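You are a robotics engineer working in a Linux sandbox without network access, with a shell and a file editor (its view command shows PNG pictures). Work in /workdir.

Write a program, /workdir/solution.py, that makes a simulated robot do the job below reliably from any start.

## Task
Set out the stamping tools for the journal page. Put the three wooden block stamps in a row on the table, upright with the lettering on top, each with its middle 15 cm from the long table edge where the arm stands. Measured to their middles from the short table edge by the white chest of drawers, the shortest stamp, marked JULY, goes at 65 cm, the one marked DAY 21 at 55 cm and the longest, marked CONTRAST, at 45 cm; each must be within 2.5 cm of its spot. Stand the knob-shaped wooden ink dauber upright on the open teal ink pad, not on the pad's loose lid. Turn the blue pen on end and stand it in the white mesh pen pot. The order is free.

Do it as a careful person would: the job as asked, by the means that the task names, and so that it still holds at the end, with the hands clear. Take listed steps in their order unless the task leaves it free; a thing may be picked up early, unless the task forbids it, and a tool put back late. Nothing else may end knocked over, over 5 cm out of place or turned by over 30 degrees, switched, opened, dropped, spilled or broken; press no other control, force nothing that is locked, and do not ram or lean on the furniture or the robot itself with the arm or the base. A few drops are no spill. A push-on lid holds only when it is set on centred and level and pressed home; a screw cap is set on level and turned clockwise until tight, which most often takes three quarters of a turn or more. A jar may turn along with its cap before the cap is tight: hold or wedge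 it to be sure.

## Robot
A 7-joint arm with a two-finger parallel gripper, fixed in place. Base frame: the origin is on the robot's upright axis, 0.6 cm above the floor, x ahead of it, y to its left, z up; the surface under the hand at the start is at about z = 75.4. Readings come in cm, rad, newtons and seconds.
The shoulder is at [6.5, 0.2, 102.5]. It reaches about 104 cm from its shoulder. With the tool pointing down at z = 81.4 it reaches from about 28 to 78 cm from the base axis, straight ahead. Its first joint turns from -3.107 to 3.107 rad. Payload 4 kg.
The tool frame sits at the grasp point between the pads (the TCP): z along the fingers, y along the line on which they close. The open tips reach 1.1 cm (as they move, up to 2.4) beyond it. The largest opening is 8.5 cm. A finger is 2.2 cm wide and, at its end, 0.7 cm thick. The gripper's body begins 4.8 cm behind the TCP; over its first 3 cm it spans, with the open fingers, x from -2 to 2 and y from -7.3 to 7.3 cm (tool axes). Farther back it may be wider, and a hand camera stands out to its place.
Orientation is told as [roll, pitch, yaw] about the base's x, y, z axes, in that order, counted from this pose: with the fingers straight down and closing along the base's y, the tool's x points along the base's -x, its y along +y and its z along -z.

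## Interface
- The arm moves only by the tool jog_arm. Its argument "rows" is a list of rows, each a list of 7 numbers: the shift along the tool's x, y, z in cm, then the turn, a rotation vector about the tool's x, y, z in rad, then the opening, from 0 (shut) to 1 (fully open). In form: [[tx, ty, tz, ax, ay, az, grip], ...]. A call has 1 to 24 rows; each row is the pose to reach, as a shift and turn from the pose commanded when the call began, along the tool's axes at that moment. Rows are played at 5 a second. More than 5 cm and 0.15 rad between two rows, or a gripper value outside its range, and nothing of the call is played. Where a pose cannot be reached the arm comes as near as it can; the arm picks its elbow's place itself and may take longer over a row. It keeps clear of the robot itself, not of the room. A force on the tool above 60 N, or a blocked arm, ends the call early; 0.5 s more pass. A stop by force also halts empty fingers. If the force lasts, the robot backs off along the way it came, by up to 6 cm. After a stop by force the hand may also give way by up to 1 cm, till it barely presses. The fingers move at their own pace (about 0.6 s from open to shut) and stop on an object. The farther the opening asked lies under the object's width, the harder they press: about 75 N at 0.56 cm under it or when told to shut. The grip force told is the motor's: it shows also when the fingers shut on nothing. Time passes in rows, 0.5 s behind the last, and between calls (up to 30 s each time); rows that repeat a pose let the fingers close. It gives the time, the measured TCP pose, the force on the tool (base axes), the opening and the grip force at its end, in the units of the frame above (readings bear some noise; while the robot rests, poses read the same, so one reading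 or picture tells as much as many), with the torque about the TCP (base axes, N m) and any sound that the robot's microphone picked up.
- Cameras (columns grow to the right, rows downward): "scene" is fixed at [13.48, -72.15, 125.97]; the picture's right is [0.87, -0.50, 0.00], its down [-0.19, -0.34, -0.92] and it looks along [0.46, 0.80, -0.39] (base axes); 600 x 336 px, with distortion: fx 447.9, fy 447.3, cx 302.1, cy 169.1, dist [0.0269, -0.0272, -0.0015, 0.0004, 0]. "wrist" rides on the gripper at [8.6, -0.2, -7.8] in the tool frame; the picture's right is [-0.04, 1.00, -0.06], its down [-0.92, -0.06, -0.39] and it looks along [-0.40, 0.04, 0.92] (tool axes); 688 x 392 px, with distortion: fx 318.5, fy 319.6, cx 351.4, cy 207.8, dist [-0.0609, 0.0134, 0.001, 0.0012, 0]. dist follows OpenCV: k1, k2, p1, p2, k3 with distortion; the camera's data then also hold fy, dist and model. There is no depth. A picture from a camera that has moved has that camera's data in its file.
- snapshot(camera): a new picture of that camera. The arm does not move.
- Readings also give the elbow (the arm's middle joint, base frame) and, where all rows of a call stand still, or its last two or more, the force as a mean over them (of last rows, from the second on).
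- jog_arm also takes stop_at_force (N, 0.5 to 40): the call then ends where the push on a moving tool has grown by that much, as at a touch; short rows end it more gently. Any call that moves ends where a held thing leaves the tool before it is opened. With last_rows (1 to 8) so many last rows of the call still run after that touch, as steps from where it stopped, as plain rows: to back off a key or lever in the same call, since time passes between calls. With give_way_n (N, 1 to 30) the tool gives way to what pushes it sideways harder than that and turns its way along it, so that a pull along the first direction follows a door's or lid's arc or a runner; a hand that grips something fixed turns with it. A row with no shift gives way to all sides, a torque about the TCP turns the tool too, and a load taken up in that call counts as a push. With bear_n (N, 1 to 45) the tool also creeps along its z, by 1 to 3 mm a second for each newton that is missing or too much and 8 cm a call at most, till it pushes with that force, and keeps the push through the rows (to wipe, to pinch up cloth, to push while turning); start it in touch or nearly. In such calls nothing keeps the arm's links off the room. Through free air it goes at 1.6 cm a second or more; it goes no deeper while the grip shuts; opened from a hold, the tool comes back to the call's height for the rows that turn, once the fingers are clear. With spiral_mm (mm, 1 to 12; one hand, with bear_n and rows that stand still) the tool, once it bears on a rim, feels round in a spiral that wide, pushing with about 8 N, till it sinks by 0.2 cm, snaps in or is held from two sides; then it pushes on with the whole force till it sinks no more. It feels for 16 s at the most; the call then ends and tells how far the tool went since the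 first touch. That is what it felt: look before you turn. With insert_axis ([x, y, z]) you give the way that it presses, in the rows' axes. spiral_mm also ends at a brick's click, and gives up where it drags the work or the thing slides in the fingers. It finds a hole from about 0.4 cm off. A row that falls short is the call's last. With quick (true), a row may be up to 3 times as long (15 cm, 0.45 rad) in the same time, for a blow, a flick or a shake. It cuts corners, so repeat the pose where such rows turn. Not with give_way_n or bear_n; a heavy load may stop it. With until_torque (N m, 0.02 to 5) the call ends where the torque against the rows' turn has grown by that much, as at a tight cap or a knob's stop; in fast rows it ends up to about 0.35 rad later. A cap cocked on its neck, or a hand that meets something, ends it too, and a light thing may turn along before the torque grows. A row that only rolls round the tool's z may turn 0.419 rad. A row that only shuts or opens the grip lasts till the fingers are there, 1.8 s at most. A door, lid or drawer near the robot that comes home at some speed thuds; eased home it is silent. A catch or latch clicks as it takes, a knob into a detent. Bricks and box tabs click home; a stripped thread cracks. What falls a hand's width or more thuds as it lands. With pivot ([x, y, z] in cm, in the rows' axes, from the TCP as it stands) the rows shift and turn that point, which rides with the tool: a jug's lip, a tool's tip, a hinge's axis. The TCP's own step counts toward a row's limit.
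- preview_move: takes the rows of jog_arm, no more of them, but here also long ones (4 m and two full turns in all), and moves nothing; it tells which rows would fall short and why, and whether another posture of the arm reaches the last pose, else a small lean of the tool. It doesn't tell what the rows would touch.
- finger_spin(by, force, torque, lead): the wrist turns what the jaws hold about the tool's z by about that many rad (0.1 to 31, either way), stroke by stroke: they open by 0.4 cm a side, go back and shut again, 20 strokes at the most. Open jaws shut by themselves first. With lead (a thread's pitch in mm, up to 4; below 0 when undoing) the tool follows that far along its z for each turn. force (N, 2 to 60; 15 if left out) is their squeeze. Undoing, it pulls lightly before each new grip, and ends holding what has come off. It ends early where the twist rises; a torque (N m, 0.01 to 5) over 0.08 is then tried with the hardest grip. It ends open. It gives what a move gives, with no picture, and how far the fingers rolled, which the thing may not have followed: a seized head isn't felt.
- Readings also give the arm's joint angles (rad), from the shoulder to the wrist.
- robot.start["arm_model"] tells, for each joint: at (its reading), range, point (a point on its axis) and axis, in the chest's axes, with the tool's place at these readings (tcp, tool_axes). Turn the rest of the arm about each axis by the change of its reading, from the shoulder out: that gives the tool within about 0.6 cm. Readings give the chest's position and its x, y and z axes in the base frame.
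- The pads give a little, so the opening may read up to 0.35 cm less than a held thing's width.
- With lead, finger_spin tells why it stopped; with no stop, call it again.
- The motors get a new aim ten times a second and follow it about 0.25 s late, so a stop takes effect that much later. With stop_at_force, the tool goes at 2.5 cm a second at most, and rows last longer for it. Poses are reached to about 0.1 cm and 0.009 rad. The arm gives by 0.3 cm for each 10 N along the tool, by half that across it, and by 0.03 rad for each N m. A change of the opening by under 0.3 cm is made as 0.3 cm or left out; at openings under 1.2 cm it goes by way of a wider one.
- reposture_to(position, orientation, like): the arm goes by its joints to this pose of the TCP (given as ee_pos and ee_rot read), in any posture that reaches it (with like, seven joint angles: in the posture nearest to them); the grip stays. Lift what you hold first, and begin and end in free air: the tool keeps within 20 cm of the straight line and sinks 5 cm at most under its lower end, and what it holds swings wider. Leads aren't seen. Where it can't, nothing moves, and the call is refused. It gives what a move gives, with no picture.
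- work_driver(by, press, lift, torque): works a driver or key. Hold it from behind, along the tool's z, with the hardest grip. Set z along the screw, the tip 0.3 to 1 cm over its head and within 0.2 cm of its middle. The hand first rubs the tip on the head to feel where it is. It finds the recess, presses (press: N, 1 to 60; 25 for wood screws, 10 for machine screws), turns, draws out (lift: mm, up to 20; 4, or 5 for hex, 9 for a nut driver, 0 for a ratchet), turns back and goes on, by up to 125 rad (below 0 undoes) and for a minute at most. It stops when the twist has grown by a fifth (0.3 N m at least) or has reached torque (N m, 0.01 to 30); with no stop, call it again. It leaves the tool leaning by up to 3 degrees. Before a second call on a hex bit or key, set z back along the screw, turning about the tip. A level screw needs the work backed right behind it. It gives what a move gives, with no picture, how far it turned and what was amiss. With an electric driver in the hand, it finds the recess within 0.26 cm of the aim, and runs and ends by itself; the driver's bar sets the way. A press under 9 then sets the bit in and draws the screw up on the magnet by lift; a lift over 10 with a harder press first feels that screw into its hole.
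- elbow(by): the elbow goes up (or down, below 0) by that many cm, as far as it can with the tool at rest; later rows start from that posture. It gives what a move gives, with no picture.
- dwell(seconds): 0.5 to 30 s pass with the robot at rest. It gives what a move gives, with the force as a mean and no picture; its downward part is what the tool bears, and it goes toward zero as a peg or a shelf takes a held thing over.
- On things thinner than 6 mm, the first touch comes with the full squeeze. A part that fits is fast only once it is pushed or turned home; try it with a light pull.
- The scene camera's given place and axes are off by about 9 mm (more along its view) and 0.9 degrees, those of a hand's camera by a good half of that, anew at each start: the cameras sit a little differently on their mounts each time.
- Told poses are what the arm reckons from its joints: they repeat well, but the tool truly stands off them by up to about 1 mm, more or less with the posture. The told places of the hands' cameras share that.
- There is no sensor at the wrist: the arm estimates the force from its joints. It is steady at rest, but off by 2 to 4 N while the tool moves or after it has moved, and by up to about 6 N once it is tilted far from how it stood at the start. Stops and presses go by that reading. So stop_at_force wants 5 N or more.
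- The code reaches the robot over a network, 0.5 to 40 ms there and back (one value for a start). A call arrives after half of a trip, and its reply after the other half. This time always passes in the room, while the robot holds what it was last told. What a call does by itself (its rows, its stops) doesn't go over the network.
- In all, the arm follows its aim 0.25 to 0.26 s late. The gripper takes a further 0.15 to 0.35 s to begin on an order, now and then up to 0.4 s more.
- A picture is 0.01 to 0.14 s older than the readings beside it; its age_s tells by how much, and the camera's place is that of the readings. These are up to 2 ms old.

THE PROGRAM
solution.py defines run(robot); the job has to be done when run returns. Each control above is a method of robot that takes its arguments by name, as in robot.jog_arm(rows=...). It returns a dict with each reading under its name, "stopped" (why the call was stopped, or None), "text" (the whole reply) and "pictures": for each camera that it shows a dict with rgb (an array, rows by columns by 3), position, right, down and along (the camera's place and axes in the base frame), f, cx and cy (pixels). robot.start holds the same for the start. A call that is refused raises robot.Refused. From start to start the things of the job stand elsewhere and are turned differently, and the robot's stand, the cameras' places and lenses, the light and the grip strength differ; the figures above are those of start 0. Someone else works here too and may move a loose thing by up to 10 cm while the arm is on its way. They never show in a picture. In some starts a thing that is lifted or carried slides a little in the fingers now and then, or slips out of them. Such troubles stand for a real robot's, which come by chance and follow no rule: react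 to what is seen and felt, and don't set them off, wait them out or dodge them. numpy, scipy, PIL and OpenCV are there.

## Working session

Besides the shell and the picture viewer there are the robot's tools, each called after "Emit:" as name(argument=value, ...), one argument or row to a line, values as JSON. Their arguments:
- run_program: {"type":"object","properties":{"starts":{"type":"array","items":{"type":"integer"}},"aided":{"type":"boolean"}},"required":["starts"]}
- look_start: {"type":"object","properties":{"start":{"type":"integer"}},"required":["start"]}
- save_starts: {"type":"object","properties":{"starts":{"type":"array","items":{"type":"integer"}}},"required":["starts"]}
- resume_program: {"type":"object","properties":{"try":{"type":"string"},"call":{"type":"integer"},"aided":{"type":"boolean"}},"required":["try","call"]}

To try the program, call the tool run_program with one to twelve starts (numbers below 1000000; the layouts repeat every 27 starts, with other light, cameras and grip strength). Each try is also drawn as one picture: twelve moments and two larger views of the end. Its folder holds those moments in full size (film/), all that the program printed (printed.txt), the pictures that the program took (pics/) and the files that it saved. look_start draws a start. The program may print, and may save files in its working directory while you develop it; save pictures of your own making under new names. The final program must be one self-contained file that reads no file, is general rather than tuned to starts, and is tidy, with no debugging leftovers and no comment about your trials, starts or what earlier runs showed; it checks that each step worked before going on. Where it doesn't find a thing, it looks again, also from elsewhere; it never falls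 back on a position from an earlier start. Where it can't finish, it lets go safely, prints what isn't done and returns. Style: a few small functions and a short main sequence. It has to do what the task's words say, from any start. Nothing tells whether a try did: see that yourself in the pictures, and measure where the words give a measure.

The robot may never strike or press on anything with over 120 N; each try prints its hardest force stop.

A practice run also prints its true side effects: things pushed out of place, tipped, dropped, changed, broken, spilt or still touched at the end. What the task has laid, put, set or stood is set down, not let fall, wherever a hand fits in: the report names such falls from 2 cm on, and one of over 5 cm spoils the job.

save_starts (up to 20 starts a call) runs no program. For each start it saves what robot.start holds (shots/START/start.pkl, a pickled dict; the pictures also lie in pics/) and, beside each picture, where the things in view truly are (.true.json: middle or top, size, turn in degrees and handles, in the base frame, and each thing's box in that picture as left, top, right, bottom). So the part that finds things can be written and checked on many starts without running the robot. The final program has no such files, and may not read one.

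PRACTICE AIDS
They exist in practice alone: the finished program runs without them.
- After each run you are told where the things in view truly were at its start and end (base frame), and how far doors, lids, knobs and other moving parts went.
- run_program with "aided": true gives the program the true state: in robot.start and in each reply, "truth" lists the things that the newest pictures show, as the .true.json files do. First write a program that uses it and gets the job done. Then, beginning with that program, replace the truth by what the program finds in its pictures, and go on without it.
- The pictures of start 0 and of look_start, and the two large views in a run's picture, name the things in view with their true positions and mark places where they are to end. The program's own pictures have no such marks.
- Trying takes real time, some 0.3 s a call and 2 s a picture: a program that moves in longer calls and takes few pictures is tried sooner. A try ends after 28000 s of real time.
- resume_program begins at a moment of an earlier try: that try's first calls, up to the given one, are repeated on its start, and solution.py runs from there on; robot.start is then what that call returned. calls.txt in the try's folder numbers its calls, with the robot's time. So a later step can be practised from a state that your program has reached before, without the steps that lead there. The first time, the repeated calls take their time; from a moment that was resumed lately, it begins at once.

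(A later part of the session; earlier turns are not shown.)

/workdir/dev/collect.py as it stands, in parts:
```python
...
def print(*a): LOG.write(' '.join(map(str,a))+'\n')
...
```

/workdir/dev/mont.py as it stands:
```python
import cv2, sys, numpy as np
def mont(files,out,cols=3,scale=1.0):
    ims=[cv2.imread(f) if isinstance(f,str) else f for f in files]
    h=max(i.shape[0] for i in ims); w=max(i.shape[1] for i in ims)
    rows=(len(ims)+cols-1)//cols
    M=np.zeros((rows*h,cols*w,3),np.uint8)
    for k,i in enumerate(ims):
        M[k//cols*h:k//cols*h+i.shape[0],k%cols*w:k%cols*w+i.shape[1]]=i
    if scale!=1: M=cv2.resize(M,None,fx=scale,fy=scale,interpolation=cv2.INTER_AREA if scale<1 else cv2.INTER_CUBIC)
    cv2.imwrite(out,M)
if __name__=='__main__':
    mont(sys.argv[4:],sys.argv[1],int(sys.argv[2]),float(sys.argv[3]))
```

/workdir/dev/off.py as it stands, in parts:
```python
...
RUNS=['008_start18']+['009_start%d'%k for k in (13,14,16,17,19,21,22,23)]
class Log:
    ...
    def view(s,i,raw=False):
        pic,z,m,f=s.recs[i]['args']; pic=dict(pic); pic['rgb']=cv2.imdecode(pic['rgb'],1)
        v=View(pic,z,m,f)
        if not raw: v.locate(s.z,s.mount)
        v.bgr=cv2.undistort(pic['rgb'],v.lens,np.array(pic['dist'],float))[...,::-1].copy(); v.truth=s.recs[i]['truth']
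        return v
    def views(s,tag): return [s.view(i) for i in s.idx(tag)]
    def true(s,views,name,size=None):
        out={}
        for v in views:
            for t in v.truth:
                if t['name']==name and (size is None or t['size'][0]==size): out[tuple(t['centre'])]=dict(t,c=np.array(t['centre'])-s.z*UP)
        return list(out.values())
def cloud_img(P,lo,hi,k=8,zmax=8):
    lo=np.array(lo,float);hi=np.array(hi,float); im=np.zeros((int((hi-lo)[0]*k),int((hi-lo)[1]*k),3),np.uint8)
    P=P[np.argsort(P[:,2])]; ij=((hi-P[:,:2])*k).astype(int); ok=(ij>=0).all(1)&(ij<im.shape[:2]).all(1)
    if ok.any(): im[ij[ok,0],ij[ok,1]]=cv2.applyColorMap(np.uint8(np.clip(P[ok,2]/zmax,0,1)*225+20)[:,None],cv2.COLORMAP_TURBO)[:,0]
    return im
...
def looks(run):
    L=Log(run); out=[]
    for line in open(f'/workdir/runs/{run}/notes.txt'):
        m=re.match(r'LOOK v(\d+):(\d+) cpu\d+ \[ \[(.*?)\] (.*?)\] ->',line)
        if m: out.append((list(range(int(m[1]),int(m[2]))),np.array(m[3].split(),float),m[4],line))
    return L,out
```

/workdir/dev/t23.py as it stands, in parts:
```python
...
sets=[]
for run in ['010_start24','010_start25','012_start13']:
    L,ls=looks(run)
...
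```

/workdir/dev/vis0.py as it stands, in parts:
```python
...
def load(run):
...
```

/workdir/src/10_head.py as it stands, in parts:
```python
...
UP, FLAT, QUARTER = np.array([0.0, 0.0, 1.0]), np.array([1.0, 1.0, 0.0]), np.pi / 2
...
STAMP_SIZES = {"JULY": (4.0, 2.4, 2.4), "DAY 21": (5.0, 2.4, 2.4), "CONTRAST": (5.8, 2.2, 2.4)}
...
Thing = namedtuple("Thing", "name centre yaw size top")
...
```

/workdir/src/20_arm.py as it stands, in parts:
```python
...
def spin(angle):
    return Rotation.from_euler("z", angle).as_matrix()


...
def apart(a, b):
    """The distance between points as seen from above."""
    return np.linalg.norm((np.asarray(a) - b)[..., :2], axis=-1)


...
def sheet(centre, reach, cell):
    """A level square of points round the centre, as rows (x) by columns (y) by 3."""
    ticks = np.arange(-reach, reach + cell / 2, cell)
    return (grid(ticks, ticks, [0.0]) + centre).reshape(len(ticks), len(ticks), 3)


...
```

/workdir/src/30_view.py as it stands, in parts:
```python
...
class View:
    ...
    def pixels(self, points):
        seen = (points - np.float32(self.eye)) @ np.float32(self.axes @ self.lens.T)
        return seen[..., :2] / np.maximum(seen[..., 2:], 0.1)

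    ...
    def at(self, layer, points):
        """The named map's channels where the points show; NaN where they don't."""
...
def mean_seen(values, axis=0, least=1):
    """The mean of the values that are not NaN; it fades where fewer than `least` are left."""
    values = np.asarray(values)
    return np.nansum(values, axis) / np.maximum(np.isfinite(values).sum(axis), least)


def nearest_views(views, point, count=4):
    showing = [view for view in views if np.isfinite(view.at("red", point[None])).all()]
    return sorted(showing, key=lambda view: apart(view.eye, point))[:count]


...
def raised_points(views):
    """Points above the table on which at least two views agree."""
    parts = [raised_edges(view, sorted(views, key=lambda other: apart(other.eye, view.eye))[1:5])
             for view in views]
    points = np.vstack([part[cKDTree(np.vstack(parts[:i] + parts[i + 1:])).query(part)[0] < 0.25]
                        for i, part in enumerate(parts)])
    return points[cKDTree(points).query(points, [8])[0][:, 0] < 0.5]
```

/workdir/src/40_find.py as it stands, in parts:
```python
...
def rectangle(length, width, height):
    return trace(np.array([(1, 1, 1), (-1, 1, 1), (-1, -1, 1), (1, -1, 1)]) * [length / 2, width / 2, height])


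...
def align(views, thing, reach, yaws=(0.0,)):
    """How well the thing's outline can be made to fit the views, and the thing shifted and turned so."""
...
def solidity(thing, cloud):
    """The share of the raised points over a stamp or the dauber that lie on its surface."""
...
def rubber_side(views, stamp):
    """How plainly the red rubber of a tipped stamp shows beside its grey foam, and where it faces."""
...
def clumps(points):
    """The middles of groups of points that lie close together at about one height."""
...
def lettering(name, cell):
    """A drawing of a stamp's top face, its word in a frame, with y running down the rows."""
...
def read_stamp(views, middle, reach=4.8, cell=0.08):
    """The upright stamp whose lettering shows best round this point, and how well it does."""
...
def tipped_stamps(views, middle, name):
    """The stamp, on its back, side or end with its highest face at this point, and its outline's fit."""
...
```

```bash
cd /workdir && free -m; python -c "import cv2,numpy,scipy;print(cv2.__version__,numpy.__version__,scipy.__version__)"; grep -v '^    #' runs/013_start33/notes.txt | grep -i 'dauber\|pad\|BARE' | cut -c1-190 | sed -n 5,32p;  grep -v '^    #' runs/013_start30/notes.txt | grep -i 'dauber\|pad\|BARE\|SETB' | cut -c1-190 | sed -n 5,14p
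```

```text
               total        used        free      shared  buff/cache   available
Mem:            3983         340        3394          13         475        3643
Swap:              0           0           0
4.12.0 2.3.5 1.16.1
SURVEY <pot c[ 30.82 -27.55   4.85] y0.00 h9.7 top[0. 0. 1.]> <pad c[92.51 13.91  0.46] y1.67 h1.6 top[0. 0. 1.]> <pen c[57.44 -0.62  0.47] y0.16 h0.9 top[0.99 0.16 0.  ]> <JULY c[ 71.89 -20
LOOK v78:83 cpu15 [ [63.84 19.38  3.64] dauber] -> <dauber c[63.86 19.36  3.53] y0.04 h6.6 top[0. 0. 1.]> 
LOOK v83:88 cpu12 [ [81.82 13.12  0.78] pad] -> <pad c[92.54 13.9   0.46] y1.67 h1.6 top[0. 0. 1.]> 
LOOK v88:93 cpu11 [ [92.54 13.9   0.46] pad] -> <pad c[92.5  13.89  0.55] y0.11 h1.6 top[0. 0. 1.]> 
BARE_SPOT v93:93 cpu0 [ [63.86 19.36  3.53]] -> [ 48.92 -29.36   0.  ] 
PLAN_MOVE v93:93 cpu4  -> [([63.41 19.4   6.59] h-0.08 l0.40) ([ 48.64 -29.01   6.36] h-0.90 l0.40) 2.35 5.35 <dauber c[ 48.92 -29.36   3.3 ] y-0.78 h6.6 top[0. 0. 1.]>] 
        TRUE ink dauber 3.2 63.8 19.4 79.5 49.0 1
        TRUE ink dauber 3.2 63.2 -3.2 85.2 30.0 1
        TRUE ink dauber 3.2 49.0 -29.3 82.1 2.0 1
        TRUE ink dauber 3.2 49.0 -29.4 80.5 2.0 1
        TRUE ink dauber 3.2 48.9 -29.3 79.2 2.0 0
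        TRUE ink dauber 3.2 48.9 -29.4 79.2 2.0 0
LOOK v95:100 cpu10 [ [ 48.92 -29.36   3.3 ] dauber] -> <dauber c[ 48.9  -29.38   3.49] y-0.03 h6.6 top[0. 0. 1.]> 
LOOK v100:105 cpu10 [ [92.5  13.89  0.55] pad] -> <pad c[92.51 13.89  0.42] y1.67 h1.6 top[0. 0. 1.]> 
BARE_SPOT v105:105 cpu0 [ [ 48.9  -29.38   3.49]] -> [ 48.92 -29.36   0.  ] 
PLAN_MOVE v105:105 cpu4  -> [([ 48.66 -29.01   6.55] h-1.00 l0.40) ([ 48.64 -29.01   6.36] h-0.90 l0.40) 2.35 5.35 <dauber c[ 48.92 -29.36   3.3 ] y0.07 h6.6 top[0. 0. 1.]>] 
        TRUE ink dauber 3.2 48.9 -29.4 79.2 2.0 1
        TRUE ink dauber 3.2 48.9 -29.3 81.8 7.0 1
        TRUE ink dauber 3.2 49.0 -29.4 80.3 8.0 1
        TRUE ink dauber 3.2 49.0 -29.4 79.2 8.0 1
        TRUE ink dauber 3.2 49.0 -29.3 79.2 8.0 1
        TRUE ink dauber 3.2 48.9 -29.3 79.2 8.0 0
LOOK v107:112 cpu10 [ [ 48.92 -29.36   3.3 ] dauber] -> <dauber c[ 48.88 -29.41   3.41] y0.11 h6.6 top[0. 0. 1.]> 
LOOK v112:117 cpu10 [ [92.51 13.89  0.42] pad] -> <pad c[92.51 13.88  0.55] y1.67 h1.6 top[0. 0. 1.]> 
BARE_SPOT v117:117 cpu0 [ [ 48.88 -29.41   3.41]] -> [ 48.92 -29.36   0.  ] 
PLAN_MOVE v117:117 cpu4  -> [([ 48.64 -29.03   6.47] h-1.00 l0.40) ([ 48.64 -29.01   6.36] h-0.90 l0.40) 2.35 5.35 <dauber c[ 48.92 -29.36   3.3 ] y0.21 h6.6 top[0. 0. 1.]>] 
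        TRUE ink dauber 3.2 48.8 -29.4 79.2 8.0 1
        TRUE ink dauber 3.2 48.9 -29.3 82.1 13.0 1
SURVEY <pot c[ 44.86 -40.08   4.85] y0.00 h9.7 top[0. 0. 1.]> <pad c[84.11  9.01  0.78] y1.51 h1.6 top[0. 0. 1.]> <pen c[58.6  -2.45  0.47] y0.07 h0.9 top[1.   0.07 0.  ]> <JULY c[ 71.15 -23
MOVE SETBACK it has moved
LOOK v78:83 cpu11 [ [69.56  8.67  3.45] dauber] -> <dauber c[69.6   8.67  3.49] y0.05 h6.6 top[0. 0. 1.]> 
LOOK v83:88 cpu10 [ [84.12  9.    0.7 ] pad] -> <pad c[84.16  8.99  0.71] y3.08 h1.6 top[0. 0. 1.]> 
BARE_SPOT v88:88 cpu0 [ [69.6   8.67  3.49]] -> [ 44.61 -21.09   0.  ] 
PLAN_MOVE SETBACK the fingers cannot get at it
BARE_SPOT v98:98 cpu0 [ [58.59 -2.44  0.47]] -> [ 44.61 -21.09   0.  ] 
LOOK v132:137 cpu11 [ [69.6   8.67  3.49] dauber] -> <dauber c[69.58  8.66  3.64] y0.01 h6.6 top[0. 0. 1.]> 
LOOK v137:142 cpu9 [ [84.1   9.    0.78] pad] -> <pad c[84.15  8.98  0.74] y1.51 h1.6 top[0. 0. 1.]> 
BARE_SPOT v142:142 cpu0 [ [69.58  8.66  3.64]] -> [ 44.61 -21.09   0.  ] 
```

```bash
cd /workdir && cat dev/t14.py | head -40; cat > dev/t25.py <<'E'
from off import *
ims=[]
for run in ['013_start30','013_start33']:
    d=pickle.load(open(f'/workdir/runs/{run}/log.pkl','rb'))
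    p=[p for p in d['plans'] if p['thing'][0]=='dauber'][0]
    L,ls=looks(run)
    idx=[l for l in ls if l[2]=='pad'][0][0]
    im=cloud_img(p['cloud'],(55,-10),(104,45),8,15)
    for n,t in p['things'].items():
        c=((np.array([104,45])-t[1][:2])*8).astype(int); cv2.drawMarker(im,(int(c[1]),int(c[0])),(255,255,255))
    ims+=[im,L.view(idx[3]).bgr]
mont(ims,'o.png',2)
E
cd dev; python t25.py
```

```text
from off import *
for run in RUNS:
    L=Log(run); C=pickle.load(open(f'runs/{run}/clouds.pkl','rb')); F=pickle.load(open(f'runs/{run}/found.pkl','rb'))
    arm=Arm.__new__(Arm); arm.table_z=L.z; arm.asked=8.5
    T=Table.__new__(Table); T.arm=arm; T.cloud=C['survey']; T.snags=[]; T.corner,T.yaw=L.O,L.th; T.things={}
    for tag in ('survey','dauber','pot'):
        for n,t in F[tag].items():
            if tag=='survey' or n==tag: T.things[n]=Thing(*t)
    T.things['pen']=Thing(*F['pen']['pen']); T.overview=L.views('survey')
    t=time.time(); print(run,'bare',(T.bare_spot(T.goal('DAY 21'))-L.O)@spin(L.th),round(time.time()-t,1))
    for n in JOBS:
        t=time.time(); p=plan_move(T,T.things[n],T.goal(n)); print('  ',n,np.r_[wrap(p.pick.heading),p.pick.lean,wrap(p.place.heading),p.place.lean,p.opening],'%.0fs'%(time.time()-t),end='')
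        T.cloud=T.cloud[~within(T.things[n],T.cloud,.7)]; T.things[n]=p.placed
    print()
```

View /workdir/dev/o.png

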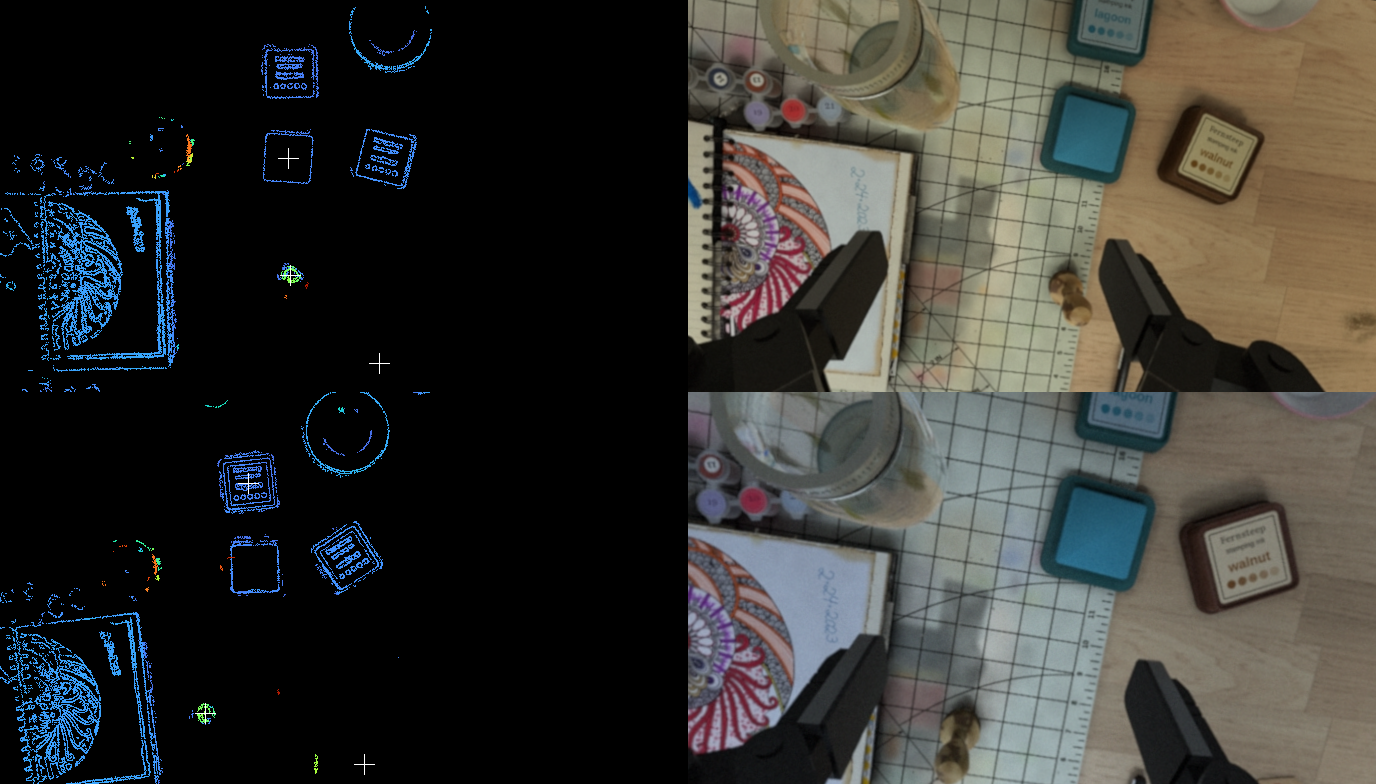

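```bash
cd /workdir && cat > dev/t26.py <<'E'
from off import *
from scipy.cluster.hierarchy import fclusterdata
for run in ['010_start24','010_start25','012_start13']+['013_start%d'%k for k in (26,27,28,30,32,33)]:
    d=pickle.load(open(f'/workdir/runs/{run}/log.pkl','rb'))
    p=d['plans'][-1]; c=p['cloud']; c=c[c[:,2]>4]
    T=list(d['truth'].values())
    tr=cKDTree(c); import scipy.sparse.csgraph as G
    n,lab=G.connected_components(tr.sparse_distance_matrix(tr,1.0))
    out={}
    for k in range(n):
        P=c[lab==k]; m=P.mean(0)
        who=[t['name'] for t in T if apart(m,np.array(t['centre']))<max(t['size'][:2])/2+1.2 and t['centre'][2]+max(t['size'][2],t['size'][0]*(t['tilt']>20))/2+0.8-p['z']>m[2]]
        q=(m-p['corner'])@spin(p['yaw'])
        out.setdefault(who[0] if who else 'GHOST' if q[1]>0 else 'off',[]).append((len(P),q))
    print(run,{k:sum(x[0] for x in v) for k,v in out.items() if k!='GHOST'})
    print('     ',' '.join(f'{n}@{q.round(0).astype(int).tolist()}'.replace(' ','') for n,q in out.get('GHOST',[])))
print([(t['name'],t['size'],((np.array(t['centre'])-p['corner'])@spin(p['yaw']))[:2].round(0).tolist()) for t in T if t['size'][2]>6 and t['tilt']<20])
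E
cd dev; python t26.py
```

```text
Traceback (most recent call last):
  File "/workdir/dev/t26.py", line 12, in <module>
    who=[t['name'] for t in T if apart(m,np.array(t['centre']))<max(t['size'][:2])/2+1.2 and t['centre'][2]+max(t['size'][2],t['size'][0]*(t['tilt']>20))/2+0.8-p['z']>m[2]]
                                                  ~^^^^^^^^^^
KeyError: 'centre'
```

```bash
cd /workdir/dev && sed -i "s/T=list(d\['truth'\].values())/T=[t for t in d['truth'].values() if 'centre' in t and 'tilt' in t]/" t26.py && python t26.py
```

```text
010_start24 {'pen pot': 1124, 'heat tool': 42, 'jar band': 685, 'ink dauber': 158, 'off': 9}
      12@[0,2,10]
010_start25 {'off': 76, 'jar band': 812, 'heat tool': 338, 'pen pot': 1569, 'ink dauber': 47}
      19@[47,58,14] 29@[4,9,15] 9@[-3,19,4] 8@[1,3,5]
012_start13 {'pen pot': 1548, 'heat tool': 164, 'jar band': 504}
      197@[42,40,6]
013_start26 {'pen pot': 1263, 'off': 13, 'heat tool': 62, 'jar band': 1192, 'ink dauber': 152}
      10@[-1,92,5] 1@[-23,9,12] 3@[39,0,8] 3@[7,65,12] 16@[6,58,11] 10@[36,70,14] 18@[-2,84,6]
013_start27 {'pen pot': 2220, 'off': 26, 'heat tool': 71, 'jar band': 931, 'ink dauber': 131}
      9@[61,73,14] 44@[21,23,13] 4@[3,53,13]
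013_start28 {'off': 827, 'fineliner pen': 1228, 'heat tool': 444, 'jar band': 1130, 'pen pot': 8, 'ink dauber': 63}
      12@[-2,78,7] 21@[-2,75,10] 4@[3,67,8] 14@[2,69,10] 12@[1,69,9] 11@[7,63,14] 6@[0,64,9]
013_start30 {'pen pot': 1947, 'off': 128, 'jar band': 609, 'heat tool': 335, 'ink dauber': 151}
      34@[52,2,6] 9@[45,60,12] 15@[47,57,15] 13@[19,1,12] 9@[19,3,12] 42@[14,1,12] 6@[10,19,13] 9@[19,1,13] 56@[22,11,13] 12@[13,2,14] 9@[57,64,11]
013_start32 {'pen pot': 905, 'heat tool': 55, 'jar band': 929, 'ink dauber': 68}
      
013_start33 {'pen pot': 2790, 'heat tool': 350, 'jar band': 539, 'off': 12, 'lid': 457, 'paperweight': 17, 'ink dauber': 258}
      12@[-7,6,14] 16@[47,58,14] 15@[64,62,14] 13@[63,64,13] 10@[66,64,10] 29@[15,1,5] 9@[31,58,8] 21@[-5,18,4] 5@[-15,18,5] 5@[-5,22,4] 20@[8,22,14] 27@[7,24,13] 2@[19,2,5] 8@[82,47,4]
[('ink dauber', [3.2, 3.2, 6.6], [26.0, 21.0]), ('pen pot', [8.0, 8.0, 9.8], [8.0, 24.0]), ('rinse jar', [8.1, 7.9, 12.7], [64.0, 75.0]), ('paperweight', [7.4, 7.4, 6.2], [86.0, 37.0]), ('bead jar', [5.2, 5.2, 8.8], [86.0, 62.0]), ('glue stick', [2.4, 2.4, 8.3], [86.0, 74.0])]
```

```bash
cd /workdir && cat > dev/t27.py <<'E'
from off import *
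import scipy.sparse.csgraph as G
R={}
for run in ['010_start24','010_start25']+['013_start%d'%k for k in (26,27,28,30,32,33)]:
    d=pickle.load(open(f'/workdir/runs/{run}/log.pkl','rb')); L=Log(run); ov=[L.view(i) for i in range(31)]
    p=[p for p in d['plans'] if p['thing'][0]=='dauber'][0]; c=p['cloud']; c=c[c[:,2]>4]
    T=[t for r in L.recs[:31] for t in r['truth'] if 'centre' in t and 'tilt' in t and 'size' in t]
    T=list({(t['name'],t['size'][0]):t for t in T}.values())
    tr=cKDTree(c); n,lab=G.connected_components(tr.sparse_distance_matrix(tr,1.0))
    patch=sheet(np.zeros(3),0.24,0.12).reshape(-1,3)
    D=np.array([v.at('detail',c[:,None]+patch).reshape(len(c),-1) for v in ov]); ok=np.isfinite(D).all(2); D[~ok]=0; N=ok.sum(0)
    pw=(D**2).sum(2); U=D/np.sqrt(pw+0.05)[...,None]
    C=((U.sum(0)**2).sum(1)-(U**2).sum((0,2)))/np.maximum(N*(N-1),1)
    E=(pw>0.08).sum(0)/np.maximum(N,1)
    for k in range(n):
        P=c[lab==k]; m=P.mean(0)
        who=[t['name'] for t in T if apart(m,np.array(t['centre']))<max(t['size'][:2])/2+1.2 and t['centre'][2]+max(t['size'][2],t['size'][0]*(t['tilt']>20))/2+0.8-p['z']>m[2]]
        q=(m-p['corner'])@spin(p['yaw']); w=who[0] if who else 'GHOST' if q[1]>0 else 'off'
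        R.setdefault(w,[]).append(np.c_[C,E,N][lab==k])
        if w=='GHOST': print(run,len(P),q.round(0),'C %.2f/%.2f E %.2f N %d'%(np.median(C[lab==k]),C[lab==k].max(),np.median(E[lab==k]),np.median(N[lab==k])))
for w,v in R.items():
    v=np.vstack(v); print(w,len(v),np.percentile(v,[5,25,50,75,95],axis=0).T.ravel())
E
cd dev; python t27.py
```

```text
010_start24 12 [ 0.  2. 10.] C 0.16/0.19 E 0.25 N 4
010_start25 10 [64. 42.  8.] C -0.02/0.01 E 0.25 N 8
010_start25 19 [47. 58. 14.] C -0.04/-0.01 E 0.50 N 6
010_start25 4 [ 5. 18.  4.] C 0.02/0.03 E 0.21 N 7
013_start26 10 [-1. 92.  5.] C 0.46/0.48 E 0.00 N 3
013_start26 1 [-23.   9.  12.] C 0.43/0.43 E 0.25 N 4
013_start26 3 [39.  0.  8.] C 0.06/0.08 E 0.50 N 6
013_start26 3 [ 7. 65. 12.] C -0.05/-0.05 E 0.33 N 3
013_start26 16 [ 6. 58. 11.] C -0.38/-0.29 E 0.50 N 2
013_start26 10 [36. 70. 14.] C 0.11/0.16 E 0.75 N 8
013_start27 25 [44. 60.  8.] C 0.01/0.09 E 0.57 N 8
013_start28 12 [-2. 78.  7.] C -0.02/0.00 E 0.00 N 3
013_start28 21 [-2. 75. 10.] C -0.03/0.08 E 0.00 N 2
013_start28 4 [ 3. 67.  8.] C 0.17/0.24 E 0.00 N 2
013_start28 14 [ 2. 69. 10.] C -0.02/0.04 E 0.00 N 2
013_start28 12 [ 1. 69.  9.] C -0.10/-0.05 E 0.00 N 2
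013_start28 11 [ 7. 63. 14.] C 0.32/0.38 E 0.50 N 2
013_start28 6 [-0. 64.  9.] C -0.02/0.03 E 0.00 N 2
013_start30 34 [52.  2.  6.] C 0.03/0.09 E 0.43 N 7
013_start30 9 [45. 60. 12.] C 0.04/0.06 E 0.50 N 10
013_start30 15 [47. 57. 15.] C -0.00/0.05 E 0.50 N 8
013_start33 12 [-7.  6. 14.] C 0.08/0.09 E 0.00 N 4
013_start33 16 [47. 58. 14.] C -0.01/0.01 E 0.33 N 6
013_start33 62 [37. 54.  7.] C -0.04/0.02 E 0.75 N 8
013_start33 4 [81. 47.  4.] C -0.10/-0.07 E 0.33 N 3
013_start33 15 [64. 62. 14.] C -0.00/0.07 E 0.57 N 7
013_start33 13 [63. 64. 13.] C -0.04/0.02 E 0.57 N 7
pen pot 9241 [-0.03  0.1   0.65  0.78  0.87  0.29  0.67  1.    1.    1.    5.    6.    8.   10.   11.  ]
GHOST 373 [-0.14 -0.05 -0.02  0.04  0.28  0.    0.25  0.5   0.62  0.75  2.    3.    7.    8.    8.  ]
heat tool 1656 [ 0.26  0.53  0.71  0.82  0.9   0.8   1.    1.    1.    1.    4.    5.    6.   10.   12.  ]
jar band 3268 [0.01 0.12 0.25 0.44 0.73 0.57 0.83 0.88 1.   1.   4.   5.   7.   8.   9.  ]
ink dauber 1913 [ 0.16  0.37  0.5   0.63  0.75  0.78  1.    1.    1.    1.    7.    8.    9.   10.   13.  ]
off 1077 [0.06 0.25 0.35 0.49 0.79 0.   0.   0.   0.88 1.   4.   6.   7.   8.   9.  ]
lid 27 [0.7  0.79 0.82 0.85 0.9  1.   1.   1.   1.   1.   3.3  4.   4.   4.   4.  ]
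```

```bash
cd /workdir && grep -n 'stamp 5.0\|DAY 21\|SETBACK' runs/013_start27/notes.txt | cut -c1-180 | sed -n 4,70p
```

```text
96:LOOK v43:48 cpu11 [ [76.58  6.54  1.13] DAY 21] -> <DAY 21 c[76.55  6.61  1.17] y1.72 h2.4 top[-0.99 -0.15 -0.  ]> 
98:PLAN_MOVE v48:48 cpu1  -> [([75.01  6.38  2.51] h0.15 l0.95) ([45.25 34.86  2.76] h-0.45 l-0.62) 5.00 8.00 <DAY 21 c[44.05 35.45  1.2 ] y-5.16 h2.4 top[-0.  0.  1.]>] 
106:        TRUE rubber stamp 5.0 76.6 6.6 76.7 -81.0 0
108:        TRUE rubber stamp 5.0 57.0 28.0 79.8 -103.0 60
110:        TRUE rubber stamp 5.0 54.3 30.1 76.9 -108.0 90
114:MOVE SETBACK it was lost on the way
120:LOOK v50:55 cpu11 [ [49.22 33.09  1.  ] DAY 21] -> <DAY 21 c[54.31 30.1   1.3 ] y1.31 h2.4 top[ 0.97 -0.26 -0.  ]> 
126:LOOK v55:60 cpu11 [ [54.31 30.1   1.3 ] DAY 21] -> <DAY 21 c[54.35 30.15  1.36] y1.26 h2.4 top[ 0.95 -0.31 -0.  ]> 
128:PLAN_MOVE v60:60 cpu1  -> [([55.43 29.8   2.94] h-0.31 l-0.45) ([43.17 32.62  2.33] h1.95 l1.12) 5.00 8.00 <DAY 21 c[42.58 34.08  1.2 ] y-2.76 h2.4 top[-0. -0.  1.]>] 
136:        TRUE rubber stamp 5.0 54.3 30.2 76.9 -108.0 90
138:        TRUE rubber stamp 5.0 52.4 30.7 76.9 -80.0 90
142:MOVE SETBACK it was lost on the way
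148:LOOK v62:67 cpu12 [ [51.39 30.88  1.  ] DAY 21] -> <DAY 21 c[52.47 30.72  1.32] y1.79 h2.4 top[ 0.98  0.21 -0.  ]> 
150:PLAN_MOVE v67:67 cpu1  -> [([53.43 30.94  2.87] h0.22 l-0.35) ([39.58 32.95  2.19] h-0.15 l1.22) 5.00 8.00 <DAY 21 c[41.12 32.72  1.2 ] y-4.86 h2.4 top[0. 0. 1.]>] 
158:        TRUE rubber stamp 5.0 52.4 30.8 76.9 -79.0 91
160:        TRUE rubber stamp 5.0 41.1 32.6 79.4 -98.0 1
162:        TRUE rubber stamp 5.0 41.1 32.7 77.8 -99.0 1
164:        TRUE rubber stamp 5.0 41.0 32.7 76.7 -99.0 1
168:        TRUE rubber stamp 5.0 41.0 32.7 76.6 -99.0 0
177:LOOK v69:74 cpu11 [ [41.12 32.72  1.2 ] DAY 21] -> <DAY 21 c[41.04 32.75  1.25] y4.54 h2.4 top[0. 0. 1.]> 
178:PLAN_MOVE v74:74 cpu1  -> [([41.25 32.72  2.77] h-0.17 l-0.25) ([41.06  9.27  2.71] h0.06 l-0.25) 5.00 8.00 <DAY 21 c[40.85  9.26  1.2 ] y4.77 h2.4 top[-0.  0.  1.]>] 
186:        TRUE rubber stamp 5.0 41.0 32.8 76.7 -100.0 0
188:        TRUE rubber stamp 5.0 40.9 9.2 79.4 -86.0 0
190:        TRUE rubber stamp 5.0 40.8 9.3 77.9 -86.0 0
192:        TRUE rubber stamp 5.0 40.7 9.3 76.7 -86.0 0
196:        TRUE rubber stamp 5.0 40.8 9.3 76.6 -86.0 0
203:LOOK v76:81 cpu10 [ [40.85  9.26  1.2 ] DAY 21] -> <DAY 21 c[40.77  9.28  1.22] y4.75 h2.4 top[0. 0. 1.]> 
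262:MOVE SETBACK it was lost on the way
399:LOOK v162:167 cpu10 [ [40.77  9.28  1.22] DAY 21] -> None 
405:LOOK v167:172 cpu8 [ [52.36 12.38  1.22] DAY 21] -> None 
411:LOOK v172:177 cpu9 [ [29.17  6.19  1.22] DAY 21] -> <DAY 21 c[40.71  9.35  1.2 ] y1.63 h2.4 top[ 1.    0.06 -0.  ]> 
417:LOOK v177:182 cpu10 [ [40.71  9.35  1.2 ] DAY 21] -> <DAY 21 c[40.73  9.37  1.27] y1.64 h2.4 top[ 1.    0.07 -0.  ]> 
419:PLAN_MOVE v182:182 cpu1  -> [([41.99  9.46  2.85] h0.07 l-0.55) ([58.68 -1.74  2.46] h-0.65 l1.02) 5.00 8.00 <DAY 21 c[59.93 -2.7   1.2 ] y-5.36 h2.4 top[-0.  0.  1.]>] 
427:        TRUE rubber stamp 5.0 40.7 9.4 76.7 -86.0 0
429:        TRUE rubber stamp 5.0 59.9 -2.6 79.5 -127.0 90
431:        TRUE rubber stamp 5.0 60.0 -2.7 77.7 -127.0 90
433:        TRUE rubber stamp 5.0 60.0 -2.7 76.7 -127.0 90
437:        TRUE rubber stamp 5.0 60.0 -2.7 76.8 -127.0 90
444:LOOK v184:189 cpu11 [ [59.93 -2.7   1.2 ] DAY 21] -> <DAY 21 c[59.93 -2.72  1.21] y0.86 h2.4 top[-0.76  0.65  0.  ]> 
446:PLAN_MOVE v189:189 cpu1  -> [([58.74 -1.7   2.55] h-0.71 l0.95) ([54.44 -6.26  2.76] h0.75 l-0.62) 5.00 8.00 <DAY 21 c[53.46 -7.17  1.2 ] y-3.96 h2.4 top[-0.  0.  1.]>] 
454:        TRUE rubber stamp 5.0 60.1 -2.8 76.8 -129.0 90
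456:        TRUE rubber stamp 5.0 53.6 -7.1 79.5 -48.0 2
458:        TRUE rubber stamp 5.0 53.4 -7.0 79.3 -48.0 2
460:        TRUE rubber stamp 5.0 53.6 -7.1 77.7 -48.0 2
462:        TRUE rubber stamp 5.0 53.6 -7.1 76.8 -48.0 2
464:        TRUE rubber stamp 5.0 53.7 -7.1 76.8 -48.0 2
467:        TRUE rubber stamp 5.0 53.6 -7.2 76.7 -48.0 5
474:LOOK v191:196 cpu11 [ [53.46 -7.17  1.2 ] DAY 21] -> <DAY 21 c[53.58 -7.22  1.37] y5.45 h2.4 top[0. 0. 1.]> 
475:PLAN_MOVE v196:196 cpu1  -> [([53.69 -7.35  3.1 ] h-0.84 l-0.15) ([40.84  9.43  2.93] h1.63 l-0.15) 2.40 5.40 <DAY 21 c[40.85  9.26  1.2 ] y1.63 h2.4 top[ 0. -0.  1.]>] 
483:        TRUE rubber stamp 5.0 53.6 -7.2 76.7 -48.0 2
485:        TRUE rubber stamp 5.0 42.7 7.8 79.5 77.0 1
487:        TRUE rubber stamp 5.0 40.9 9.2 79.4 94.0 1
489:        TRUE rubber stamp 5.0 41.0 9.2 76.6 93.0 0
493:        TRUE rubber stamp 5.0 40.9 9.2 76.6 93.0 0
494:MOVE SETBACK it was lost on the way
500:LOOK v198:203 cpu10 [ [40.87  9.19  1.  ] DAY 21] -> <DAY 21 c[40.87  9.31  1.22] y1.61 h2.4 top[0. 0. 1.]> 
530:LOOK v223:228 cpu10 [ [40.87  9.31  1.22] DAY 21] -> <DAY 21 c[40.86  9.3   1.21] y1.61 h2.4 top[0. 0. 1.]> 
```

```bash
cd /workdir && cat > dev/t28.py <<'E'
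from off import *
L,ls=looks('013_start27'); ims=[]
for idx,spot,name,line in ls:
    if name in STAMP_SIZES and idx[0] in (31,43,55,76,81,162,177,184):
        vs=[L.view(i) for i in idx]; T=L.true(vs,'rubber stamp',STAMP_SIZES[name][0])[0]
        cloud=raised_points(vs)
        for m in clumps(cloud):
            if apart(m,T['c'])<3.5:
                near=nearest_views(vs,m); f,s=read_stamp(near,m)
                print(idx[0],name,'tilt',T['tilt'],m,'ncc %.2f'%f,s.name,'sol %.2f'%solidity(s,cloud),[(round(a,2),round(rubber_side(near,b)[0],2)) for a,b in tipped_stamps(near,m,name)])
        v=vs[-1]; x,y=v.pixels(T['c'][None])[0]; ims.append(cv2.resize(cv2.getRectSubPix(v.bgr,(100,100),(float(x),float(y))),None,None,3,3,cv2.INTER_CUBIC))
mont(ims,'o.png',4)
E
cd dev; python t28.py
```

```text
31 JULY tilt 0 [ 76.49 -16.39   2.45] ncc 0.85 JULY sol 0.93 [(np.float64(0.92), np.float64(0.15))]
31 JULY tilt 0 [ 77.63 -15.09   1.46] ncc 0.62 JULY sol 0.00 []
43 DAY 21 tilt 0 [76.67  6.67  2.37] ncc 0.63 DAY 21 sol 0.99 [(np.float64(0.92), np.float64(0.11))]
55 DAY 21 tilt 90 [54.29 30.69  2.56] ncc 0.46 CONTRAST sol 0.56 [(np.float64(0.77), np.float64(0.4))]
76 DAY 21 tilt 0 [40.76  9.4   2.42] ncc 0.65 DAY 21 sol 0.98 []
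81 CONTRAST tilt 0 [77.63 -2.84  2.36] ncc 0.84 CONTRAST sol 0.97 [(np.float64(0.94), np.float64(0.11))]
162 DAY 21 tilt 0 [40.82  9.42  2.44] ncc 0.62 DAY 21 sol 0.97 []
177 DAY 21 tilt 0 [40.81  9.43  2.47] ncc 0.62 DAY 21 sol 0.97 [(np.float64(0.93), np.float64(0.11))]
184 DAY 21 tilt 90 [60.07 -2.51  2.41] ncc 0.47 DAY 21 sol 0.72 [(np.float64(0.76), np.float64(0.37))]
```

View /workdir/dev/o.png

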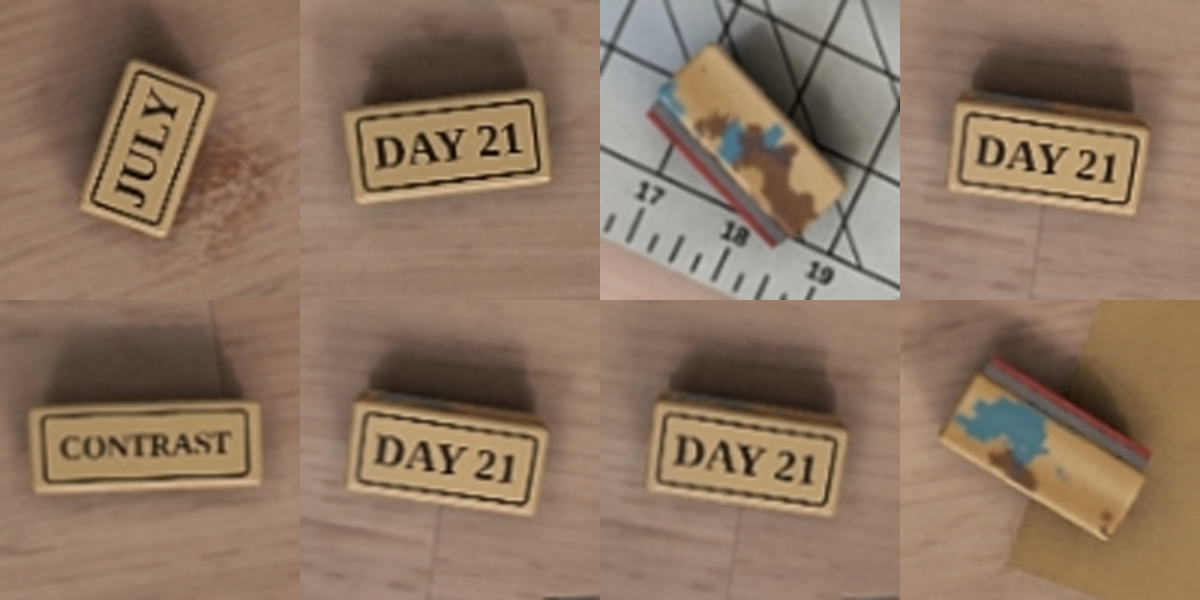

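```bash
cd /workdir && cat >> dev/off.py <<'E'
NEW=['010_start24','010_start25','012_start13']+['013_start%d'%k for k in (26,27,28,30,32,33)]
NAMES={'JULY':('rubber stamp',4.0),'DAY 21':('rubber stamp',5.0),'CONTRAST':('rubber stamp',5.8),'dauber':('ink dauber',None),'pad':('teal ink pad',None),'pot':('pen pot',None)}
def sets(run):
    """(tag, views, cloud) for survey and distinct looks"""
    if run in RUNS:
        L=Log(run); C=pickle.load(open(f'/workdir/runs/{run}/clouds.pkl','rb'))
        for tag,c in C.items(): yield L,tag,L.views(tag),c
        return
    L,ls=looks(run); f=f'/workdir/runs/{run}/clouds.pkl'; C=pickle.load(open(f,'rb')) if os.path.exists(f) else {}
    seen=[]
    for idx,spot,name,line in [(list(range(31)),np.zeros(3),'survey','')]+ls:
        if any(n==name and apart(s,spot)<1.5 for n,s in seen): continue
        seen.append((name,spot)); vs=[L.view(i) for i in idx]
        if idx[0] not in C: C[idx[0]]=raised_points(vs); pickle.dump(C,open(f,'wb'))
        yield L,name if name=='survey' else f'{name}{idx[0]}',vs,C[idx[0]]
E
cat > dev/t30.py <<'E'
from off import *
D=[]
for run in (RUNS+NEW)[int(sys.argv[1])::2]:
    for L,tag,vs,cloud in sets(run):
        for m in clumps(cloud):
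            near=nearest_views(vs,m)
            if 1.9<m[2]<6.3 and len(near)>1 and apart(near[0].eye,m)<0.55*near[0].eye[2]:
                who=[(n,t) for n in STAMP_SIZES for t in L.true(vs,*NAMES[n]) if apart(t['c'],m)<3]
                photo=np.float32(mean_seen([v.at('tone',sheet(m,4.8,0.08)).transpose(1,0,2) for v in near]))
                tips=[]
                for n,t in who:
                    for size,hf in ((np.array(STAMP_SIZES[n]),3.2),(np.array(STAMP_SIZES[n][::-1]),0.7)):
                        if -0.5<m[2]-size[2]<hf:
                            st=Thing(n,m-size[2]/2*UP,0.0,size,UP); fit,ft=align(near,st,1.5,np.arange(16)*np.pi/16); st=ft._replace(centre=ft.centre*FLAT+st.centre*UP)
                            tips.append((fit,solidity(st,cloud),rubber_side(near,st)[0],tuple(st)))
                D.append(dict(run=run,tag=tag,m=m,who=[(n,t['tilt'],t['c']) for n,t in who],photo=np.float16(photo),pts=np.float32(cloud[apart(cloud,m)<8]),tips=tips))
pickle.dump(D,open(f'stamps{sys.argv[1]}.pkl','wb')); print(len(D))
E
cd dev; export OMP_NUM_THREADS=1 OPENCV_FOR_THREADS_NUM=1; python t30.py 0 & python t30.py 1; wait
```

```text
Still running in the background as job /tmp/bash_jobs.1000/0814de3dadb1 (pid 4063).
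```

```bash
cd /workdir/dev && cat /tmp/bash_jobs.1000/0814de3dadb1/std*; cat > t31.py <<'E'
from off import *
D=[d for k in '01' for d in pickle.load(open(f'stamps{k}.pkl','rb'))]
print('rubber')
for run in RUNS+NEW:
    up=[t[2] for d in D if d['run']==run and d['who'] and d['who'][0][1]<10 for t in d['tips'] if t[0]*t[1]>0.47]
    tp=[(d['tag']=='survey',t[2]) for d in D if d['run']==run and d['who'] and d['who'][0][1]>10 for t in d['tips'] if t[0]*t[1]>0.47]
    print(run,'upright max %.2f'%max(up,default=0),'tipped',np.array([b for a,b in tp if not a]),'survey',np.array([b for a,b in tp if a]))
# show best aligned photo of each name from the sharp camera, with the drawing
ims=[]
for n in STAMP_SIZES:
    for run in ('013_start27','009_start16'):
        d=[d for d in D if d['run']==run and d['tag']!='survey' and d['who'] and d['who'][0][0]==n and d['who'][0][1]<5]
        if not d: continue
        ph=np.float32(d[0]['photo']).mean(2); dr=lettering(n,0.08); best=(-1,)
        for deg in np.arange(0,360,1.0):
            t=cv2.warpAffine(ph,cv2.getRotationMatrix2D((60,60),deg,1),ph.shape); _,s,_,c=cv2.minMaxLoc(cv2.matchTemplate(t,dr,cv2.TM_CCOEFF_NORMED))
            if s>best[0]: best=(s,t[c[1]:c[1]+dr.shape[0],c[0]:c[0]+dr.shape[1]])
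        ims.append(best[1])
    ims.append(dr)
mont([cv2.cvtColor(cv2.resize(cv2.normalize(i[::-1],None,0,255,32,0),None,None,6,6,cv2.INTER_CUBIC),8) for i in ims],'o.png',3)
E
python t31.py
```

```text
703
729
rubber
008_start18 upright max 0.09 tipped [0.28 0.19 0.29] survey []
009_start13 upright max 0.11 tipped [ 0.3  -0.01  0.22  0.21  0.16  0.22  0.32] survey []
009_start14 upright max 0.07 tipped [-0.01  0.17  0.2 ] survey []
009_start16 upright max 0.11 tipped [0.22 0.21 0.31] survey []
009_start17 upright max 0.05 tipped [0.28 0.21 0.31 0.26 0.25] survey []
009_start19 upright max 0.06 tipped [0.33 0.41 0.24 0.38 0.28 0.33] survey []
009_start21 upright max 0.18 tipped [0.29 0.2  0.2 ] survey []
009_start22 upright max 0.06 tipped [0.27 0.25 0.24 0.23 0.2 ] survey []
009_start23 upright max 0.13 tipped [0.21 0.19 0.26] survey []
010_start24 upright max 0.11 tipped [] survey []
010_start25 upright max 0.15 tipped [] survey []
012_start13 upright max 0.09 tipped [-0.    0.23  0.23  0.22] survey [0.18 0.18]
013_start26 upright max 0.11 tipped [] survey []
013_start27 upright max 0.14 tipped [0.36 0.4  0.38 0.36] survey []
013_start28 upright max 0.10 tipped [0.27 0.25 0.23] survey []
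013_start30 upright max 0.09 tipped [] survey []
013_start32 upright max 0.14 tipped [] survey []
013_start33 upright max 0.08 tipped [] survey []
```

View /workdir/dev/o.png

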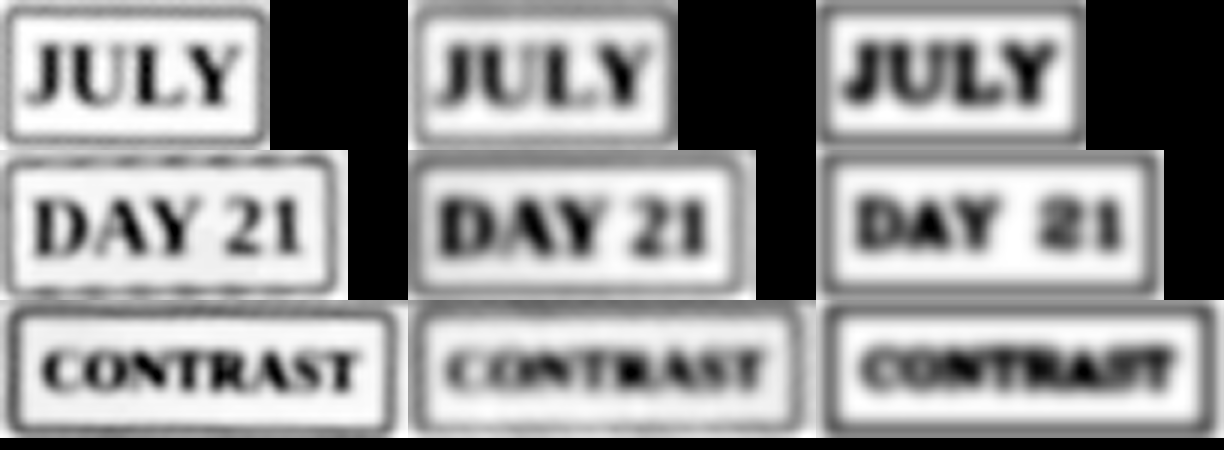

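```bash
cd /workdir/dev && cat > t32.py <<'E'
from off import *
import off
from scipy.optimize import minimize
D=[d for k in '01' for d in pickle.load(open(f'stamps{k}.pkl','rb'))]
def make(p):
    def lettering(name, cell):
        middle = 50 * np.array(STAMP_SIZES[name][:2])
        word = cv2.putText(np.zeros((150, 700), np.uint8), name, (19, 99), cv2.FONT_HERSHEY_COMPLEX, 3, 255, 6)
        word = word[:, ndimage.maximum_filter1d(word.max(0), int(p[0])) > 0]
        x, y, wide, high = cv2.boundingRect(word)
        scale = np.array([p[1], -p[2]]) * middle[0] / wide
        shift = middle - scale * [x + wide / 2, y + high / 2]
        ink = cv2.warpAffine(word, np.c_[np.diag(scale), shift], np.int32(2 * middle))
        cv2.rectangle(ink, np.int32([p[3],p[4]]), np.int32(2*middle-[p[3],p[4]]), 255, int(p[5]))
        ink = cv2.GaussianBlur(np.float32(ink), (0, 0), p[6])[20:-20, 20:-20]
        return -cv2.resize(ink, None, None, 0.01 / cell, 0.01 / cell)
    return lettering
p=[20,1.42,1.22,31,31,6,12,0.8]
S=[]
for d in D:
    if d['tag']!='survey' and d['who'] and d['who'][0][1]<5 and 2.2<d['m'][2]<2.6:
        n=d['who'][0][0]; ph=np.float32(d['photo']).mean(2); dr=make(p)(n,0.08)
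        ts=[cv2.warpAffine(ph,cv2.getRotationMatrix2D((60,60),deg,1),ph.shape)[26:-26] for deg in range(0,360,2)]
        S.append((n,max(ts,key=lambda t:cv2.matchTemplate(t,dr,5).max())))
def score(p):
    dr={n:make(p)(n,0.08) for n in STAMP_SIZES}
    return {n:np.array([cv2.matchTemplate(cv2.GaussianBlur(t,(0,0),p[7]),dr[n],5).max() for m,t in S if m==n]) for n in dr}
def tot(p): return np.mean([v.mean() for v in score(p).values()])
steps=[4,0.02,0.04,1,1,1,1,0]
for it in range(6):
    for k,s in enumerate(steps):
        if s: p=max(([*p[:k],p[k]+e*s,*p[k+1:]] for e in (0,-1,1)),key=tot)
print(p,{n:np.percentile(v,[0,10,50,100]) for n,v in score(p).items()})
E
python t32.py
```

```text
[12, 1.44, 1.18, 32, 31, 6, 12, 0.8] {'JULY': array([0.68, 0.82, 0.9 , 0.93]), 'DAY 21': array([0.68, 0.8 , 0.86, 0.91]), 'CONTRAST': array([0.19, 0.84, 0.9 , 0.94])}
```

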